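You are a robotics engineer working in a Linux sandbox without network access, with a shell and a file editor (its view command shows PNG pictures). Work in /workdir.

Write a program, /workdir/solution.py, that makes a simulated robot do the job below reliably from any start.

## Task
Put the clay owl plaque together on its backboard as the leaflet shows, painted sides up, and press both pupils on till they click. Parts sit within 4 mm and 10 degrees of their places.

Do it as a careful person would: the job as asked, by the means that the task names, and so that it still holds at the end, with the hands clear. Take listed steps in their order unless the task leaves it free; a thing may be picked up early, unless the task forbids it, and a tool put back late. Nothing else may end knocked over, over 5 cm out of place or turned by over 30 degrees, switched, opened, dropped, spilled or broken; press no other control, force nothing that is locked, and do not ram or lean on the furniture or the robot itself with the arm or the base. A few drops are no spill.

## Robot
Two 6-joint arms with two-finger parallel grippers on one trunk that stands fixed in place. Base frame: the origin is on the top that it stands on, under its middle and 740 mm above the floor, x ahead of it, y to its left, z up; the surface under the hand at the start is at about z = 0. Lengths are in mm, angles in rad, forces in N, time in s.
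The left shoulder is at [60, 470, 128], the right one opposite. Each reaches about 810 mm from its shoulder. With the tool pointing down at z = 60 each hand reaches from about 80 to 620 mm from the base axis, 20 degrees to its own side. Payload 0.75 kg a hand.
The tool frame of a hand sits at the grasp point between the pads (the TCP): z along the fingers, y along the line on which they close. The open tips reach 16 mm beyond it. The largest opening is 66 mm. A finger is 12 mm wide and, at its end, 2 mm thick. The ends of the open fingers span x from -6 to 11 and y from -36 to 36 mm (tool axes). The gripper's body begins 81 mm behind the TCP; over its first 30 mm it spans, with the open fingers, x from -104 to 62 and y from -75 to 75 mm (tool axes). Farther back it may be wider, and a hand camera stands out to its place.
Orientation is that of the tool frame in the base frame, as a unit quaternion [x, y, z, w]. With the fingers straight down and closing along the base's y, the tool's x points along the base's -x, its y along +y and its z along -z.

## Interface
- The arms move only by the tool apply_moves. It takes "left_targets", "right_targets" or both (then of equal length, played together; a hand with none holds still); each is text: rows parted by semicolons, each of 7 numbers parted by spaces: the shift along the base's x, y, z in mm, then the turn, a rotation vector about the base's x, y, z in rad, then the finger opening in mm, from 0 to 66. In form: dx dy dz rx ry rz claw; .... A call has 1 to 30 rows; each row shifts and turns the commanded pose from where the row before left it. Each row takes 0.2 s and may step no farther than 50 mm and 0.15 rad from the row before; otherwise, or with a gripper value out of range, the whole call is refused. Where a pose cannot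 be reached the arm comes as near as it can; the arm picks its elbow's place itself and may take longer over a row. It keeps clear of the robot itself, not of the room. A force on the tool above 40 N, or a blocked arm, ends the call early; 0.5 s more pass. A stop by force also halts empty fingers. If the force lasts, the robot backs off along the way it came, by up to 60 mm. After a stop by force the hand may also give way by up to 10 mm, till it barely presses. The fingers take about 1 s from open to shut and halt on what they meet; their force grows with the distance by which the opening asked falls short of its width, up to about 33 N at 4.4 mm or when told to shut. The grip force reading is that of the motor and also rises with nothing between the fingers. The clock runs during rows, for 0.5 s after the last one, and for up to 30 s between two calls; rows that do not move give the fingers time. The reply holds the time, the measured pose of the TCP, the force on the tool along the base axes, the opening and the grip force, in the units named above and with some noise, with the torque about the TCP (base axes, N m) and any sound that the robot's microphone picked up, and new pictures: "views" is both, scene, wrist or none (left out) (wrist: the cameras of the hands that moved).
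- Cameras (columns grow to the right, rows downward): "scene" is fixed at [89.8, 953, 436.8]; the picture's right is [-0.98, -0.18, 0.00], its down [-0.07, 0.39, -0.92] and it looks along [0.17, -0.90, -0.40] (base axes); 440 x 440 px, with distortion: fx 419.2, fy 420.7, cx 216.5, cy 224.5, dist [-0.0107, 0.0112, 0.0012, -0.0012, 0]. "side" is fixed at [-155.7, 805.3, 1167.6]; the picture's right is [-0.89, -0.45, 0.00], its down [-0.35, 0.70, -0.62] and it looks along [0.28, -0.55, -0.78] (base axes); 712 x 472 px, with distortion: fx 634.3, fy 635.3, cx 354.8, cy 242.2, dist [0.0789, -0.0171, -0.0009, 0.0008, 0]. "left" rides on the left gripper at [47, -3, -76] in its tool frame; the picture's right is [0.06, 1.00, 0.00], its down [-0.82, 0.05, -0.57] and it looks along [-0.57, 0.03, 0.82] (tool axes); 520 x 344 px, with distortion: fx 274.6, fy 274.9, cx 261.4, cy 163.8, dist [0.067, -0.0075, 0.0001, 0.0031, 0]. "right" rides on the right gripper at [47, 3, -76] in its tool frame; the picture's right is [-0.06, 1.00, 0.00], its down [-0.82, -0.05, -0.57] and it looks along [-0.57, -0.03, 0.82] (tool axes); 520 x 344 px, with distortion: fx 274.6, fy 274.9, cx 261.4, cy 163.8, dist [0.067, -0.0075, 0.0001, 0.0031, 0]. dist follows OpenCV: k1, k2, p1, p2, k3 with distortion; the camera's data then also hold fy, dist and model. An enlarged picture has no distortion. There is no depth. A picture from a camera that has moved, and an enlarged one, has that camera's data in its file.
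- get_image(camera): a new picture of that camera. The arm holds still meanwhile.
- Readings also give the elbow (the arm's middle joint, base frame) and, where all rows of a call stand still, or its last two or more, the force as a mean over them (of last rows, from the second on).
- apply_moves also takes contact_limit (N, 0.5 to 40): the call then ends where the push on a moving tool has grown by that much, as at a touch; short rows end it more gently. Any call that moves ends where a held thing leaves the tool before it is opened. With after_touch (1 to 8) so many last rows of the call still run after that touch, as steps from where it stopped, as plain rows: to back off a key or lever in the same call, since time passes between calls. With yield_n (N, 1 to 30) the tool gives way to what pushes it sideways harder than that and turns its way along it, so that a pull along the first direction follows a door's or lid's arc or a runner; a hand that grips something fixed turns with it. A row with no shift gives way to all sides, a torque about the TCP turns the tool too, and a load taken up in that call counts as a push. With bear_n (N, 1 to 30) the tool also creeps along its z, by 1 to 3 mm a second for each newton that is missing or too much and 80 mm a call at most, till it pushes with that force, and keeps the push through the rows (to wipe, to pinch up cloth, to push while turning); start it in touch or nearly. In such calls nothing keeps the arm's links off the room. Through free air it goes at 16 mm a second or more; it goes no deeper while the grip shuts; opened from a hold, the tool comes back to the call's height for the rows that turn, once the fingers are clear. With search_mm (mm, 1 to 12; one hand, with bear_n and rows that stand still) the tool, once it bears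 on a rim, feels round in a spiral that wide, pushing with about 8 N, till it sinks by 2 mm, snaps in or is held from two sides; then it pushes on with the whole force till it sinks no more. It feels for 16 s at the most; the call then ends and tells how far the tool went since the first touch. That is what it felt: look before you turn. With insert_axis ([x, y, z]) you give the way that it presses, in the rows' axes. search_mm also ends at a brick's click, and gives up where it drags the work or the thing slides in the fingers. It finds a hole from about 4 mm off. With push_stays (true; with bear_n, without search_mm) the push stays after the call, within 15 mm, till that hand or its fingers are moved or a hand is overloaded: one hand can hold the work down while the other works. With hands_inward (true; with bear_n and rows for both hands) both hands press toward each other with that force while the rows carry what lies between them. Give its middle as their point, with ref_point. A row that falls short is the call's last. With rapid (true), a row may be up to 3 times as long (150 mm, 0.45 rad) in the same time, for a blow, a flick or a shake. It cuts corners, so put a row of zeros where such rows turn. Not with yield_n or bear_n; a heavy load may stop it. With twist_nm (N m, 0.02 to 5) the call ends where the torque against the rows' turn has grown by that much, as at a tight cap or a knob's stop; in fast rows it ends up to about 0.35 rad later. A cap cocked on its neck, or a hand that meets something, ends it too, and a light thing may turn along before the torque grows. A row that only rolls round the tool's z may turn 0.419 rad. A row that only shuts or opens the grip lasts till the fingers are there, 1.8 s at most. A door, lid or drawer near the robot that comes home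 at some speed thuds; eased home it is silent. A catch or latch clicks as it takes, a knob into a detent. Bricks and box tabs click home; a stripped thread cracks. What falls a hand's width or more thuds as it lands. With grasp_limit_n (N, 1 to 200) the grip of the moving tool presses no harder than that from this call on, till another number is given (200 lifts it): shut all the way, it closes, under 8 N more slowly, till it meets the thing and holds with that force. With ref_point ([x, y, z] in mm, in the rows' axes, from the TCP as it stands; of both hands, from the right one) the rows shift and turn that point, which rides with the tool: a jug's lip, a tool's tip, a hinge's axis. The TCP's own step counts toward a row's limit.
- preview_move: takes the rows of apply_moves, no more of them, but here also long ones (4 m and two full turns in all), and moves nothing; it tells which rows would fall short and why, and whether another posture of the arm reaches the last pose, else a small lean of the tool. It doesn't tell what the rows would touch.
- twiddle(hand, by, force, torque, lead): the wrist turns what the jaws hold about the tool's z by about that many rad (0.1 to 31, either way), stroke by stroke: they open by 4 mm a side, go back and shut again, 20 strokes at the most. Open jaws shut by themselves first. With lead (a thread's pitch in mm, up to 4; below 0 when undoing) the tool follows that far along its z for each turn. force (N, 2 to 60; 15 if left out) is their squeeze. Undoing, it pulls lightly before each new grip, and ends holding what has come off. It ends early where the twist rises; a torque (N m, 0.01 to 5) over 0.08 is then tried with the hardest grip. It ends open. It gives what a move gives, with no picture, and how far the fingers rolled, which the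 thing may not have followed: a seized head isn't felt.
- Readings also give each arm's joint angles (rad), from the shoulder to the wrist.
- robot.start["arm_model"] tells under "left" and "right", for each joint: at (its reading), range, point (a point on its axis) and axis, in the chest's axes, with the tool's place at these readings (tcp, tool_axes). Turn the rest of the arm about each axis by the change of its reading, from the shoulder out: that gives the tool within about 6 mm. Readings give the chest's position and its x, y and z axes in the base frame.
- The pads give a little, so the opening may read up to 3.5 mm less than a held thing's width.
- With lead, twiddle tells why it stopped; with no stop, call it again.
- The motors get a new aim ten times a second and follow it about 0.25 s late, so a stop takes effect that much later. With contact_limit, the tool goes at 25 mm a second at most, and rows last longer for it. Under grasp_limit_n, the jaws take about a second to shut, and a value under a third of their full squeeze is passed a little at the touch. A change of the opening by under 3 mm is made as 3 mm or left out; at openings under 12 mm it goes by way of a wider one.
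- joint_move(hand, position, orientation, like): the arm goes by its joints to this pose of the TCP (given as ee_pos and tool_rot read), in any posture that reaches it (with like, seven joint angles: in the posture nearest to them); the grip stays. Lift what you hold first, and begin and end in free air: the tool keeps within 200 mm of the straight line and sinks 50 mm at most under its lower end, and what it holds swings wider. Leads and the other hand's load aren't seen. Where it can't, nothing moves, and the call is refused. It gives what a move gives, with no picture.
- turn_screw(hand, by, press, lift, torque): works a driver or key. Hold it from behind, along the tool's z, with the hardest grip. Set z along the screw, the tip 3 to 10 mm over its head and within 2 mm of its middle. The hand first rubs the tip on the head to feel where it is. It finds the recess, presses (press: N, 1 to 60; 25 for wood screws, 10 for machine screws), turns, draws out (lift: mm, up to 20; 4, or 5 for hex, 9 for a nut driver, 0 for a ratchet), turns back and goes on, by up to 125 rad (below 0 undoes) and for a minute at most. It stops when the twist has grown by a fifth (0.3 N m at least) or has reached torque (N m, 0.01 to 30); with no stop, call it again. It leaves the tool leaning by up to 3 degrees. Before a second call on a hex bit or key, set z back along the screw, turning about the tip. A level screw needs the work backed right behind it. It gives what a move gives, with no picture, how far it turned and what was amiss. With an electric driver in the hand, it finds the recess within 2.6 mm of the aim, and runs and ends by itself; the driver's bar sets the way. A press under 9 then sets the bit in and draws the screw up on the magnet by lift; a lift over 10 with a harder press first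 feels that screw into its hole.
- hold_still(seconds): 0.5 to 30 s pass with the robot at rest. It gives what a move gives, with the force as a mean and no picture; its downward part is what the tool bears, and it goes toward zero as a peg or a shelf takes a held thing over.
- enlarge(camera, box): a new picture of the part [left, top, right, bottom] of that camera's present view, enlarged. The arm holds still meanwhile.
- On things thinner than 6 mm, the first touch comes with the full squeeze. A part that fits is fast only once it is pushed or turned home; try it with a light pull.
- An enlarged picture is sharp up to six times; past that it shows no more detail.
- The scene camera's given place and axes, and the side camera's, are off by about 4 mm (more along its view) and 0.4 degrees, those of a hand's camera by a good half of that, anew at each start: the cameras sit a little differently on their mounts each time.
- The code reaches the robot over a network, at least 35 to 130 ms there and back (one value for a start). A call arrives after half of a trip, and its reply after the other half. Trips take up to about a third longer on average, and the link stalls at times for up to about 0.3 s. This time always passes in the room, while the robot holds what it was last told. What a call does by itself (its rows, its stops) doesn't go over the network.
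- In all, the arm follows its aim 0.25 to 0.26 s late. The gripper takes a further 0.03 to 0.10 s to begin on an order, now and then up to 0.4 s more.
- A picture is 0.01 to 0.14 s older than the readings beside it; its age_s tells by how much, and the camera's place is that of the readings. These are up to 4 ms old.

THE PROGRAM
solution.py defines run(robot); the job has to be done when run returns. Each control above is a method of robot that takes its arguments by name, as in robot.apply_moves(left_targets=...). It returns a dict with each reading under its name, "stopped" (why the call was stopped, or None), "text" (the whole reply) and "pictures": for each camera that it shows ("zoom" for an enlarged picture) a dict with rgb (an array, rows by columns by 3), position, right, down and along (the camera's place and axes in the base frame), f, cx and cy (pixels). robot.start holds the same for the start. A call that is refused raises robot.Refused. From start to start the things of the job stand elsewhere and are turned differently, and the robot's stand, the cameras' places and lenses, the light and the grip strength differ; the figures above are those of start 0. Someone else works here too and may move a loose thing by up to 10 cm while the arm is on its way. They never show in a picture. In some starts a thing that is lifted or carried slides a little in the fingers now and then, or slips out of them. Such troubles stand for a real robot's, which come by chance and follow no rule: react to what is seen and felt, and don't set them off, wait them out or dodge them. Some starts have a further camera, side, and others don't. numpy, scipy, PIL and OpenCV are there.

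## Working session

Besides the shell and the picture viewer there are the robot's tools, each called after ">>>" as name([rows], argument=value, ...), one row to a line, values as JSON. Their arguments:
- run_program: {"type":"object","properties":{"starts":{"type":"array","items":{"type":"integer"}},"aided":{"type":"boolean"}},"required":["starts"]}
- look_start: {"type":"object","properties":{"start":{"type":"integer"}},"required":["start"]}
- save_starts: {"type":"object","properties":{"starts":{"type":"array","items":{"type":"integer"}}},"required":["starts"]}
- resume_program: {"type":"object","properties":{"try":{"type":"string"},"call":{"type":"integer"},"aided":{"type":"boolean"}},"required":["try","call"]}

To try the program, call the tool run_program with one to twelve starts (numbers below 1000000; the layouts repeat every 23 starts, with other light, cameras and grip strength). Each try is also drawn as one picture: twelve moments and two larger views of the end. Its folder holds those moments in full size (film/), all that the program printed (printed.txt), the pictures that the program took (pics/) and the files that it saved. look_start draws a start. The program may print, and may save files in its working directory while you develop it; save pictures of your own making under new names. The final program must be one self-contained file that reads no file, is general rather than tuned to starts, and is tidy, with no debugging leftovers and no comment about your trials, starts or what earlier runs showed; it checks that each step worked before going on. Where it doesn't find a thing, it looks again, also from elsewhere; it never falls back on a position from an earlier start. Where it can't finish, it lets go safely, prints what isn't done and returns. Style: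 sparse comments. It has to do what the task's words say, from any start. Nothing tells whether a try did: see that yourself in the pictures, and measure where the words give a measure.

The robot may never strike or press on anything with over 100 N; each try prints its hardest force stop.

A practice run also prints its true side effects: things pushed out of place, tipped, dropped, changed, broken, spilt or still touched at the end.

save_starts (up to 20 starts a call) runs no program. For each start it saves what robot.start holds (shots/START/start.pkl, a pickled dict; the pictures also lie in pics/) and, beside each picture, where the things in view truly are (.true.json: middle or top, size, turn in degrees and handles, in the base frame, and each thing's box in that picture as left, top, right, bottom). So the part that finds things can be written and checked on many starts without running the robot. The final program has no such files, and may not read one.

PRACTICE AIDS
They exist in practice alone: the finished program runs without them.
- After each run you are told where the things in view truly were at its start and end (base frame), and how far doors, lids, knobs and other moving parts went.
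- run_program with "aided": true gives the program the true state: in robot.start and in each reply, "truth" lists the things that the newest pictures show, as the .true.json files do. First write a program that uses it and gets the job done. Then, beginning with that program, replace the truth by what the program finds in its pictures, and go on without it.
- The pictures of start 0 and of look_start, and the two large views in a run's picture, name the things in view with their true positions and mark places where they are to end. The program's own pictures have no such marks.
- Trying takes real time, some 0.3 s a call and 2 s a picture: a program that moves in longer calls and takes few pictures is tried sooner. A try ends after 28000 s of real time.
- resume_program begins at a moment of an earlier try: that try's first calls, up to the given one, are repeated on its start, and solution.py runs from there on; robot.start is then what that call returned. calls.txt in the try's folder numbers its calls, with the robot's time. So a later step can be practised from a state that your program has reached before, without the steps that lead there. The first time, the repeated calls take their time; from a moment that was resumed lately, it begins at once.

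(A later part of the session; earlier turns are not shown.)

```bash
cd /workdir && ls -la . src runs && cat src/a_geo.py src/b_model.py
```

```text
.:
total 100
drwxr-xr-x  8 agent agent  4096 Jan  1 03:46 .
drwxr-xr-x 22 root  root   4096 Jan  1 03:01 ..
-rw-r--r--  1 agent agent   813 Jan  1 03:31 an1.py
-rw-r--r--  1 agent agent 24504 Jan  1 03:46 ba.pkl
-rw-r--r--  1 agent agent  5846 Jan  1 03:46 ba.py
-rw-r--r--  1 agent agent   759 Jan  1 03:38 ds.py
-rw-r--r--  1 agent agent   885 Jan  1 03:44 lib.py
-rw-r--r--  1 agent agent   854 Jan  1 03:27 mont.py
drwxr-xr-x  2 agent agent  4096 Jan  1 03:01 pics
drwxr-xr-x  8 agent agent  4096 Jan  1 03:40 runs
-rw-r--r--  1 agent agent  4717 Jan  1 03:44 shapes0.py
drwxr-xr-x 14 agent agent  4096 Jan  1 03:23 shots
-rw-r--r--  1 agent agent  7901 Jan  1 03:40 solution.py
drwxr-xr-x  2 agent agent  4096 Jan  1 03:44 src
drwxr-xr-x  3 agent agent  4096 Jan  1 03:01 start0
-rw-r--r--  1 agent agent   874 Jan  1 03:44 t1.py
drwxr-xr-x  2 agent agent  4096 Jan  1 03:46 tmp

runs:
total 32
drwxr-xr-x 8 agent agent 4096 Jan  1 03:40 .
drwxr-xr-x 8 agent agent 4096 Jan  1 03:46 ..
drwxr-xr-x 3 agent agent 4096 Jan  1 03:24 002_start1
drwxr-xr-x 4 agent agent 4096 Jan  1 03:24 003_start0
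drwxr-xr-x 4 agent agent 4096 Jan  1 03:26 004_start0
drwxr-xr-x 4 agent agent 4096 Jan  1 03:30 005_start0
drwxr-xr-x 4 agent agent 4096 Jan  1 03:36 006_start0
drwxr-xr-x 4 agent agent 4096 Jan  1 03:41 007_start0

src:
total 52
drwxr-xr-x 2 agent agent  4096 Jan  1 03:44 .
drwxr-xr-x 8 agent agent  4096 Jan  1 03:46 ..
-rw-r--r-- 1 agent agent  1774 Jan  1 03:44 a_geo.py
-rw-r--r-- 1 agent agent  2365 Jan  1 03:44 b_model.py
-rw-r--r-- 1 agent agent 11906 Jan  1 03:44 c_vision.py
-rw-r--r-- 1 agent agent  1462 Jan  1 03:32 cam0.py
-rw-r--r-- 1 agent agent   693 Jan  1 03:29 dev.py
-rw-r--r-- 1 agent agent  1371 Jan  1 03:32 k0.py
-rw-r--r-- 1 agent agent  1685 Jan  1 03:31 kin.py
-rw-r--r-- 1 agent agent  2690 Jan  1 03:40 t.py
-rw-r--r-- 1 agent agent  1517 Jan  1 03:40 th.py
import cv2
import numpy as np
from scipy.ndimage import gaussian_filter1d
from scipy.spatial import ConvexHull
from scipy.spatial.transform import Rotation

PI = np.pi
DEG = PI / 180
UP = np.array([0.0, 0.0, 1.0])
norm = np.linalg.norm


# ---------------------------------------------------------------- poses

def rot(vector):
    return cv2.Rodrigues(np.asarray(vector, float))[0]


def rotvec(R):
    return Rotation.from_matrix(R[:3, :3]).as_rotvec()


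def rot_z(a):
    c, s = np.cos(a), np.sin(a)
    return np.array([[c, -s, 0], [s, c, 0], [0, 0, 1.0]])


def rot_y(a):
    c, s = np.cos(a), np.sin(a)
    return np.array([[c, 0, s], [0, 1.0, 0], [-s, 0, c]])


def pose(p=(0, 0, 0), R=np.eye(3)):
    T = np.eye(4)
    T[:3, :3], T[:3, 3] = R, p
    return T


def flat(x, y, yaw=0.0, z=0.0):
    return pose((x, y, z), rot_z(yaw))


def inv(T):
    return pose(-T[:3, :3].T @ T[:3, 3], T[:3, :3].T)


def apply(T, points):
    return np.asarray(points, float) @ T[:3, :3].T + T[:3, 3]


def nudged(T, step):
    """T shifted by step[:3] and turned about its own origin by step[3:], in the outer axes."""
    return pose(T[:3, 3] + step[:3], rot(step[3:]) @ T[:3, :3])


def between(A, B):
    return np.r_[B[:3, 3] - A[:3, 3], rotvec(B[:3, :3] @ A[:3, :3].T)]


def raised(T, dz):
    return pose(dz * UP) @ T


def yaw_of(T):
    return np.arctan2(T[1, 0] - T[0, 1], T[0, 0] + T[1, 1])


def lean_of(T):
    return np.arccos(np.clip(T[2, 2], -1, 1))


def wrap(a):
    return (a + PI) % (2 * PI) - PI


def unit(v):
    return v / np.maximum(norm(v, axis=-1, keepdims=True), 1e-9)


def spread(shift, height, lean, yaw):
    """Standard deviations of a pose, from mm and degrees."""
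    return np.array([shift, shift, height, lean * DEG, lean * DEG, yaw * DEG])


# ---------------------------------------------------------------- models

class Model:
    """A rigid thing made of convex parts: (corners, colour, brightness of the side faces)."""

    def __init__(self, parts, step=1.0):
        self.parts, samples, first = [], [], 0
        for corners, colour, shade in parts:
            hull = ConvexHull(corners)
            middle = (corners.min(0) + corners.max(0)) / 2
            planes = np.unique(hull.equations.round(6), axis=0)
            self.parts.append((planes, middle, norm(corners - middle, axis=1).max(), np.array(colour, float), shade))
            normals = hull.equations[:, :3]
            for f, k in zip(*np.nonzero(hull.neighbors > np.arange(len(normals))[:, None])):
                g = hull.neighbors[f, k]
                if normals[f] @ normals[g] < 0.99999:
                    a, b = np.delete(hull.simplices[f], k)
                    n = max(1, round(norm(corners[a] - corners[b]) / step))
                    samples += [(first + a, first + b, (i + 0.5) / n, *normals[f], *normals[g]) for i in range(n)]
            first += len(corners)
        samples = np.array(samples)
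        self.corners = np.vstack([p[0] for p in parts])
        self.ends, self.along = samples[:, :2].astype(int), samples[:, 2:3]
        a, b = self.corners[self.ends.T]
        self.points, self.tangents = a + self.along * (b - a), unit(b - a)
        self.faces = samples[:, 3:6], samples[:, 6:9]
        self.sharp = np.sum(self.faces[0] * self.faces[1], 1) < 0.5
        self.middle = (self.corners.min(0) + self.corners.max(0)) / 2
        self.radius = norm(self.corners - self.middle, axis=1).max()
        self.convex = [p[0] for p in parts]


def rim(x, y, r, z, n=None):
    n = n or (1 if r == 0 else 8 if r < 1.2 else 16 if r < 4.3 else 32)
    a = np.arange(n) * 2 * PI / n
    return np.c_[x + r * np.cos(a), y + r * np.sin(a), np.full(n, float(z))]


def slab(circles, colour, top=10.0, bottom=0.0, shade=0.5, n=None):
    """The upright prism round some circles (x, y, radius)."""
    return np.vstack([rim(*c, z, n) for c in circles for z in (bottom, top)]), colour, shade


def both_sides(circles):
    return [(s * x, y, r) for x, y, r in circles for s in ((1, -1) if x else (1,))]


def mirrored(parts):
    return [(corners * (-1, 1, 1), colour, shade) for corners, colour, shade in parts]
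```

```bash
cd /workdir && cat src/c_vision.py shapes0.py lib.py ds.py
```

```text
# ---------------------------------------------------------------- seeing

def tone(rgb):
    """Colour as brightness (at half weight) and two hues; a camera's gain and cast only shift these."""
    r, g, b = np.moveaxis(np.log(np.asarray(rgb, np.float32) + 8), -1, 0)
    return np.stack([(r + 2 * g + b) / 8, r - g, 0.7 * (b - g)], -1)


def lookup(image, uv):
    uv = np.asarray(uv, np.float32)
    grid = uv.reshape(len(uv), -1, 2)
    values = cv2.remap(image, grid[..., 0], grid[..., 1], cv2.INTER_LINEAR, borderMode=cv2.BORDER_REPLICATE)
    return values.reshape(uv.shape[:-1] + image.shape[2:])


class Picture:
    def __init__(self, data):
        self.rgb = np.asarray(data["rgb"], np.float32)
        self.size = np.array(self.rgb.shape[1::-1])
        self.f = np.array([data["f"], data.get("fy", data["f"])], float)
        self.centre = np.array([data["cx"], data["cy"]], float)
        self.dist = np.array(data.get("dist", [0] * 5), float)
        u, _, v = np.linalg.svd(np.array([data["right"], data["down"], data["along"]], float).T)
        self.T = pose(data["position"], u @ v)
        self.tones = tone(cv2.GaussianBlur(self.rgb, (0, 0), 0.7))

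    def pixels(self, local):
        xy = np.clip(local[..., :2] / np.maximum(local[..., 2:], 1e-3), -1.6, 1.6)
        x, y = xy[..., 0], xy[..., 1]
        r2 = x * x + y * y
        k1, k2, p1, p2, _ = self.dist
        g = 1 + r2 * (k1 + r2 * k2)
        bent = np.stack([x * g + 2 * p1 * x * y + p2 * (r2 + 2 * x * x),
                         y * g + p1 * (r2 + 2 * y * y) + 2 * p2 * x * y], -1)
        return bent * self.f + self.centre

    def rays(self, uv):
        d = np.concatenate([(uv - self.centre) / self.f, np.ones(uv.shape[:-1] + (1,))], -1)
        for _ in range(4 if self.dist.any() else 0):
            d[..., :2] -= 0.92 * (self.pixels(d) - uv) / self.f
        return unit(d)

    def holds(self, uv, margin=0):
        return np.all((uv >= margin) & (uv <= self.size - 1 - margin), -1)


class Body:
    """A model at a pose. With a spread it is fitted; a carried one has its pose in the camera's frame."""

    def __init__(self, model, T, sigma=None, carried=False, measured=True):
        self.model, self.T, self.prior, self.sigma = model, T, T, sigma
        self.carried, self.measured = carried, measured
        self.edges, self.support, self.error = 0, 0.0, sigma

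    def local(self, camera):
        return self.T if self.carried else inv(camera) @ self.T


def cast(bodies, camera, rays):
    """Distance, body index (-1 for the table) and colour of what the camera's rays meet first."""
    down = rays @ camera[2, :3]
    depth = np.where(down < -1e-3, -camera[2, 3] / np.minimum(down, -1e-3), 1e6) + 20
    owner = np.full(len(rays), -1)
    colour = np.tile(np.array(TABLE, float), (len(rays), 1))

    def near(directions, middle, radius):
        distance = norm(middle)
        if distance <= radius:
            return np.arange(len(directions))
        return np.nonzero(directions @ middle > np.sqrt(distance ** 2 - radius ** 2))[0]

    for index, body in enumerate(bodies):
        L = body.local(camera)
        some = near(rays, apply(L, body.model.middle), body.model.radius)
        if not len(some):
            continue
        origin, directions = inv(L)[:3, 3], rays[some] @ L[:3, :3]
        for planes, middle, radius, paint, shade in body.model.parts:
            few = near(directions, middle - origin, radius)
            if not len(few):
                continue
            slope = directions[few] @ planes[:, :3].T + 1e-12
            t = -(planes[:, :3] @ origin + planes[:, 3]) / slope
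            entering = np.where(slope < 0, t, -1e9)
            enter, leave = entering.max(1), np.where(slope > 0, t, 1e9).min(1)
            hit = (enter < leave) & (enter > 0) & (enter < depth[some[few]] - 1e-3)
            ids = some[few[hit]]
            depth[ids], owner[ids] = enter[hit], index
            colour[ids] = paint * np.where(planes[entering[hit].argmax(1), 2:3] > 0.7, 1.0, shade)
    return depth, owner, colour


class Edges:
    """The bodies' edges that a picture should show, and where it does show them."""

    def __init__(self, picture, bodies, camera, most=260):
        self.picture, self.bodies = picture, bodies
        rows = [np.zeros((0, 8))]
        for index, body in enumerate(bodies):
            if body.measured:
                m, L = body.model, body.local(camera)
                sight = inv(L)[:3, 3] - m.points
                front = [np.sum(sight * n, 1) > 0 for n in m.faces]
                ids = np.nonzero((front[0] != front[1]) | (front[0] & m.sharp))[0]
                X = apply(L, m.points[ids])
                uv = picture.pixels(X)
                tangent = picture.pixels(X + 0.1 * m.tangents[ids] @ L[:3, :3].T) - uv
                good = np.nonzero(picture.holds(uv, 5) & (X[:, 2] > 20) & (norm(tangent, axis=1) > 0.02))[0]
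                cell = max(2.5, 10 * norm(tangent[good], axis=1).sum() / (2 * most))
                good = good[np.unique((uv[good] // cell) @ (1, 4096), return_index=True)[1]]
                rows.append(np.c_[np.full(len(good), index), ids[good], uv[good],
                                  unit(tangent[good]) @ [[0, 1], [-1, 0]], norm(X[good], axis=1), X[good, 2]])
        rows = np.vstack(rows)
        probes = rows[:, None, 2:4] + np.array([-2.6, -0.6, 0, 0.6, 2.6])[:, None] * rows[:, None, 4:6]
        depth, owner, colour = cast(bodies, camera, picture.rays(probes.reshape(-1, 2)))
        depth, owner, shades = depth.reshape(-1, 5), owner.reshape(-1, 5), tone(colour).reshape(-1, 5, 3)
        contrast = shades[:, 3] - shades[:, 1]
        blind = np.array([not b.measured for b in bodies] + [False])
        keep = ((depth[:, 2] > rows[:, 6] - 0.4) & (norm(contrast, axis=1) > 0.09) & ~blind[owner].any(1)
                & (norm(shades[:, [0, 4]] - shades[:, [1, 3]], axis=2).max(1) < 0.04)
                & (owner[:, [1, 3]] == rows[:, :1]).any(1))
        rows = rows[keep]
        self.body, self.sample = rows[:, :2].astype(int).T
        self.uv, self.normal, self.contrast = rows[:, 2:4], rows[:, 4:6], contrast[keep]
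        self.points = np.array([bodies[b].model.points[s] for b, s in zip(self.body, self.sample)]).reshape(-1, 3)
        self.target, self.found = self.uv.copy(), np.zeros(len(rows), bool)

    def response(self, ids, uv):
        across = 1.6 * self.normal[ids, None]
        step = lookup(self.picture.tones, uv + across) - lookup(self.picture.tones, uv - across)
        contrast = self.contrast[ids, None]
        along = np.sum(step * contrast, -1) / np.sum(contrast ** 2, -1)
        return along * np.clip(along * norm(contrast, axis=-1) / (norm(step, axis=-1) + 0.01), 0, 1) ** 2

    def best_shift(self, ids, reach):
        """The shift in the picture that lays these edges best on the picture's."""
        if len(ids) < 10:
            return np.zeros(2)
        ids = ids[::len(ids) // 300 + 1]
        steps = np.arange(-reach, reach + 0.1, 2.0)
        shifts = np.stack(np.meshgrid(steps, steps), -1).reshape(-1, 2)
        score = np.clip(self.response(ids, self.uv[ids, None] + shifts), 0, 0.7).mean(0)
        score = cv2.GaussianBlur(score.reshape(len(steps), -1), (0, 0), 0.8).ravel()
        return shifts[np.argmax(score * (1 - 0.1 * np.sum(shifts ** 2, 1) / reach ** 2))]

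    def search(self, reach, shift=0.0):
        if not len(self.uv):
            return
        ids = np.arange(len(self.uv))
        steps = np.arange(-reach - 0.5, reach + 0.6, 0.5)
        start, normal = (self.uv + shift)[:, None], self.normal[:, None]
        sideways = [k * normal @ [[0, 1], [-1, 0]] for k in (-1, 0, 1)]
        r = gaussian_filter1d(sum(self.response(ids, start + steps[:, None] * normal + s) for s in sideways) / 3, 1, 1)
        peak = (r[:, 1:-1] >= r[:, :-2]) & (r[:, 1:-1] > r[:, 2:]) & (r[:, 1:-1] > 0.22)
        score = peak * np.minimum(r[:, 1:-1], 0.8) * np.exp(-0.7 * (steps[1:-1] / reach) ** 2)
        start = start + steps[1 + score.argmax(1), None, None] * normal
        fine = np.arange(-3.5, 3.6, 0.5)
        line = sum(lookup(self.picture.rgb, start + fine[:, None] * normal + s) for s in sideways)
        weights = (line[:, 11] - line[:, 3]) / (line[:, 11] + line[:, 3] + 60)
        slope = gaussian_filter1d(np.sum(line * weights[:, None], -1), 1.4, 1, order=1, mode="nearest")
        k = 4 + slope[:, 4:11].argmax(1)
        a, b, c = (slope[ids, k + j] for j in (-1, 0, 1))
        offset = fine[k] + 0.25 * (a - c) / np.minimum(a - 2 * b + c, -1e-6)
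        self.found = (score.max(1) > 0) & (b >= a) & (b >= c)
        self.target = start[:, 0] + np.clip(offset, -2, 2)[:, None] * self.normal

    def misfit(self, camera):
        """Distances in pixels from the found edges, their gradients and the points, in the camera's frame."""
        frames = np.array([b.local(camera) for b in self.bodies])[self.body]
        X = np.einsum("nij,nj->ni", frames[:, :3, :3], self.points) + frames[:, :3, 3]
        gradient = self.normal * self.picture.f / X[:, 2:]
        gradient = np.c_[gradient, -np.sum(gradient * X[:, :2], 1) / X[:, 2]]
        return np.sum((self.picture.pixels(X) - self.target) * self.normal, 1), gradient, X


def fit(pictures, eye, bodies, reaches=(8, 4, 2.5), sweep=0, lens=np.eye(4)):
    """Fits the eye (a body without a model; the camera is at eye.T @ lens) and the bodies to the pictures."""
    free = [b for b in [eye] + bodies if b.sigma is not None]
    column = {b: 6 * i for i, b in enumerate(free)}
    stiffness = np.concatenate([b.sigma for b in free]) ** -2.0
    for reach in reaches:
        sets = [Edges(p, bodies, eye.T @ lens) for p in pictures]
        for edges in sets:
            shift = np.zeros((len(edges.uv), 2))
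            if sweep:
                group = np.array([i if b.carried or b.sigma is not None and b.sigma[0] > 3 else -1
                                  for i, b in enumerate(bodies)])[edges.body]
                for g in np.unique(group):
                    shift[group == g] = edges.best_shift(np.nonzero(group == g)[0], sweep)
            edges.search(reach, shift)
        for width in ([sweep] if sweep else []) + [reach, reach / 2, reach / 3, reach / 4, reach / 5]:
            camera = eye.T @ lens
            H = np.diag(stiffness)
            pull = stiffness * np.concatenate([between(b.T, b.prior) for b in free])
            for edges in sets:
                r, gradient, X = edges.misfit(camera)
                J = np.zeros((len(r), len(pull)))
                for index in np.unique(edges.body):
                    body, ids = bodies[index], edges.body == index
                    g, P = gradient[ids], X[ids]
                    if not body.carried:
                        g, P = g @ camera[:3, :3].T, apply(camera, P)
                    for b, sign in ((body, 1),) if body.carried else ((body, 1), (eye, -1)):
                        if b in column:
                            J[ids, column[b]:column[b] + 6] = sign * np.c_[g, np.cross(P - b.T[:3, 3], g)]
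                weight = edges.found / (1 + (r / width) ** 2) ** 2 / max(0.6, width) ** 2
                H += J.T @ (J * weight[:, None])
                pull -= J.T @ (weight * r)
            step = np.linalg.solve(H, pull)
            for b in free:
                b.T = nudged(b.T, step[column[b]:column[b] + 6])
        sweep = 0
    errors = np.sqrt(np.diag(np.linalg.inv(H)))
    for b in free:
        b.error = errors[column[b]:column[b] + 6]
    owners = np.concatenate([e.body for e in sets])
    close = np.concatenate([e.found & (abs(e.misfit(eye.T @ lens)[0]) < 1.0) for e in sets])
    for index, b in enumerate(bodies):
        b.edges = np.sum(owners == index)
        b.support = np.sum(close[owners == index]) / max(b.edges, 1)
    eye.edges, eye.support = len(owners), np.sum(close) / max(len(owners), 1)
    return sets

# parametric shapes for calibration
P0=dict(hr=3.5,hs=9.5,hr2=2.9,
 w_top=21.5,w_in=20,w_out=20,w_R=21,w_r=1.5,w_sr=6.8,w_l1=88.5,w_l2=58.5,w_l3=29.8,w_d1=6.2,w_d2=12.8,
 b_w=28,b_w3=27.7,b_top=21.5,b_r=2,b_sr=9.6,b_l1=107.5,b_l2=69.5,b_l3=30.5,b_d=3.2,
 eye=24,h_top=28.5,h_bot=29.5,h_bx=42,h_br=19,h_ex=65,h_ey=40.5,h_er=2,h_cx=38,h_sx=61,h_sy=-12,
 f_R=24.5,f_tip=31.3,f_tr=1.3,f_kx=12,f_ky=16,f_top=10.8,f_p1=12,f_p2=22,f_pt=19,sp_r=2.4,sp_tr=1.2,sp_c=2.3,
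 br=58,r_x0=-78,r_y0=0.5,r_r0=13,r_x1=-25,r_y1=-1,r_r1=13,r_x2=25,r_y2=-1,r_r2=13,r_x3=78,r_y3=2.5,r_r3=13,
 l_x=-73,l_y=21,l_a=2.2,m_x=74,m_y=23,m_a=0.95,l_l=11.5,l_w=6.5,l_h=9.9,r_p1=12,r_p2=24,r_py=3,r_pt=19,
 t_w=12,t_top=6,t_r=3,t_bot=4,t_x=8.3,t_y=7,t_l=9,t_ww=4.3,t_m=7,t_h=6,
 k_top=14,k_tr=1.2,k_x1=7,k_y1=3,k_x2=5.3,k_y2=-7,k_bot=14,k_h=13,
 e_R=15,e_c=0.5,p_R=8.5,p_h=10.5,p_r1=6.5,p_h1=12.7,p_r2=3.2,p_h2=13.7,
 B_w=97,B_l=132,B_r=24,B_h=10,B_x=52,B_y=28,B_ey=84,B_by=-98,B_t1=39,B_t2=39,B_te=51,B_tb=19,g_r=3,g_tr=1.5,g_c=3)
TABLE=(92,108,90); WOOD=(135,115,85); HOLE=(22,20,18)
def peg(x,y,top,r,tr,c,z0): return np.vstack([rim(x,y,r,z0,16),rim(x,y,r,top-c,16),rim(x,y,tr,top,16)]),WOOD,1.0
def hole(x,y,r,top=10): return slab([(x,y,r)],HOLE,top+.02,top-2,1.0,16)
def oval(x,y,a,l,w,colour,top=10.):
    t=np.arange(20)*PI/10;P=np.c_[l*np.cos(t),w*np.sin(t),0*t]@rot_z(a).T+(x,y,0)
    return np.vstack([P,P+(0,0,top)]),colour,0.5
def build(P):
    from types import SimpleNamespace as NS
    p=NS(**P);S={}
    two=[hole(0,s*p.hs,p.hr) for s in(1,-1)]
    for nm,L,col in(('long',p.w_l1,(88,58,46)),('medium',p.w_l2,(130,74,48)),('short',p.w_l3,(175,110,50))):
        ends=[(p.w_in-p.w_sr,-L+p.w_sr),((p.w_in-p.w_out)/2,-L+p.w_d1+p.w_sr),(-p.w_out+p.w_sr,-L+p.w_d2+p.w_sr)]
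        y=ends[2][1]
        body=np.vstack([rim(p.w_R-p.w_out,p.w_top-p.w_R,p.w_R,0)[8:17,:2],rim(p.w_in-p.w_r,p.w_top-p.w_r,p.w_r,0,16)[:5,:2],[(p.w_in,y),(-p.w_out,y)]])
        parts=[slab([(x,y,0) for x,y in body],col)]+[slab([(x,e,p.w_sr),(x,y+2,p.w_sr)],col) for x,e in ends]+two
        S[nm+' left wing']=parts;S[nm+' right wing']=mirrored(parts)
    for nm,L,w,col in(('long',p.b_l1,p.b_w,(180,145,88)),('medium',p.b_l2,p.b_w,(195,172,125)),('short',p.b_l3,p.b_w3,(195,186,168))):
        y=-L+p.b_d+p.b_sr
        S[nm+' breast piece']=[slab(both_sides([(w-p.b_r,p.b_top-p.b_r,p.b_r),(w,y,0)]),col,n=None)]+[slab([(x,e,p.b_sr)],col) for x,e in((w-p.b_sr,y),(p.b_sr-w,y),(0,y-p.b_d))]+two
    eyes=[hole(s*p.eye,0,p.hr) for s in(1,-1)];col=(88,56,44)
    ear=[slab([(p.h_ex,p.h_ey,p.h_er),(p.h_cx,p.h_top,0),(p.h_sx,p.h_sy,0)],col)]
    S['owl head']=[slab(both_sides([(p.h_bx,p.h_br-p.h_bot,p.h_br),(p.h_cx+12,p.h_top,0)]),col)]+ear+mirrored(ear)+eyes
    col=(185,172,150)
    sp=lambda x,y,t:peg(x,y,t,p.sp_r,p.sp_tr,p.sp_c,9)
    S['owl face']=[slab([(s*p.eye,0,p.f_R)],col,n=48) for s in(1,-1)]+[slab(both_sides([(0,-p.f_tip,p.f_tr),(p.f_kx,-p.f_ky,0),(0,p.f_top,p.f_tr)]),col)]+eyes+[sp(0,-p.f_p1,p.f_pt),sp(0,-p.f_p2,p.f_pt)]
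    col=(100,78,62);c=[(P[f'r_x{i}'],P[f'r_y{i}'],P[f'r_r{i}']) for i in range(4)]
    S['clay branch']=[slab(c[i:i+2],col) for i in range(3)]+[oval(p.l_x,p.l_y,p.l_a,p.l_l,p.l_w,(62,115,55),p.l_h),oval(p.m_x,p.m_y,p.m_a,p.l_l,p.l_w,(62,115,55),p.l_h)]+[hole(s*p.br,0,p.hr) for s in(1,-1)]+[sp(s*x,p.r_py,p.r_pt) for s in(1,-1) for x in(p.r_p1,p.r_p2)]
    col=(165,112,35)
    S['foot']=[slab(both_sides([(p.t_w-p.t_r,p.t_top-p.t_r,p.t_r),(p.t_w,-p.t_bot,0)]),col)]+[oval(x,-y,PI/2,p.t_l,p.t_ww,col) for x,y in((p.t_x,p.t_y),(-p.t_x,p.t_y),(0,p.t_m))]+[hole(s*p.t_h,0,p.hr2) for s in(1,-1)]
    S['owl beak']=[slab(both_sides([(0,p.k_top,p.k_tr),(p.k_x1,p.k_y1,p.k_tr),(p.k_x2,p.k_y2,p.k_tr),(0,-p.k_bot,p.k_tr)]),(170,88,35),p.k_h,n=16)]
    S['eye ring']=[slab([(0,0,p.e_R)],(185,155,40)),hole(0,0,p.hr)]
    S['pupil']=[(np.vstack([rim(0,0,r,z,32) for r,z in((p.p_R,0),(p.p_R,p.p_h),(p.p_r1,p.p_h1),(p.p_r2,p.p_h2))]),(30,30,29),1.0)]
    bp=lambda x,y,t:peg(x,y,t,p.g_r,p.g_tr,p.g_c,9)
    S['plaque backboard']=[slab(both_sides([(p.B_w-p.B_r,s*(p.B_l-p.B_r),p.B_r) for s in(1,-1)]),(120,142,152),p.B_h,n=16)]+[bp(x,p.B_y+s*p.hs,t) for x in(-p.B_x,0,p.B_x) for s,t in((1,p.B_t1),(-1,p.B_t2))]+[bp(s*p.eye,p.B_ey,p.B_te) for s in(1,-1)]+[bp(s*p.br,p.B_by,p.B_tb) for s in(1,-1)]
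    return S
def finger_parts():
    dark=(35,35,35)
    blade=np.array([(-0.8,0,16.5),(8.9,0,16.5),(-0.8,1.3,16.5),(8.9,1.3,16.5),(-18.3,3.4,-45),(21.5,6,-45),(23.4,22,-45),(-18,22,-45),(-26,5,-72),(-26,26,-72),(10,26,-72),(10,5,-72)])
    t=np.arange(12)*PI/6
    knuckle=np.array([(25+7*np.cos(a),y,-51+7*np.sin(a)) for a in t for y in(6,26)]+[(x,y,-75) for x in(-10,20) for y in(5,28)])
    return [(blade,dark,1.0),(knuckle,dark,1.0)]
from ds import *
for f in('src/a_geo.py','src/b_model.py','src/c_vision.py','shapes0.py'): exec(compile(open(f).read(),f,'exec'))
import time,pickle
def pic(f):
    d=json.load(open(f[:-4]+'.json'));d['rgb']=cv2.imread(f)[...,::-1];return Picture(d)
def draw(e,camera,sc=2,gam=.7):
    im=cv2.resize((255*(e.picture.rgb/255)**gam).astype('u1'),None,fx=sc,fy=sc,interpolation=cv2.INTER_CUBIC)
    if len(e.uv):
        r,_,X=e.misfit(camera);uv=e.picture.pixels(X)
        for p,f,x in zip(uv,e.found,r):
            cv2.circle(im,tuple((((p+.5)*sc-.5)*16).astype(int)),14,(0,255,0) if f and abs(x)<1 else (255,0,0),-1,cv2.LINE_AA,4)
    return im
def render(P,bodies,camera,step=1):
    uv=np.stack(np.meshgrid(np.arange(0,P.size[0],step),np.arange(0,P.size[1],step)),-1).astype(float)
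    return cast(bodies,camera,P.rays(uv.reshape(-1,2)))[2].reshape(uv.shape[:2]+(3,)).astype('u1')
import sys,glob,re; sys.path.insert(0,'src')
from kin import *
from cam0 import *
from mont import mont
np.set_printoptions(suppress=True,linewidth=200,precision=2)
def views(d):
    """(call no, name, kw, reply, {camera: Cam}) matched by order"""
    L=loadlog(d); fs=sorted(glob.glob(d+'/pics/*.png'),key=lambda f:(int(f.split('/')[-1].split('_')[0]),f)); groups={}
    for f in fs:
        b=f.split('/')[-1][:-4]; n,c=b.split('_',1); groups.setdefault(int(n),{})[c]=f
    gs=[groups[k] for k in sorted(groups)]; out=[];i=0
    for n,name,kw,r,t in L:
        if r['pictures']:
            if i>=len(gs): break
            assert set(gs[i])==set(r['pictures']),(n,gs[i],list(r['pictures']))
            out.append((n,name,kw,r,gs[i])); i+=1
    return out
```

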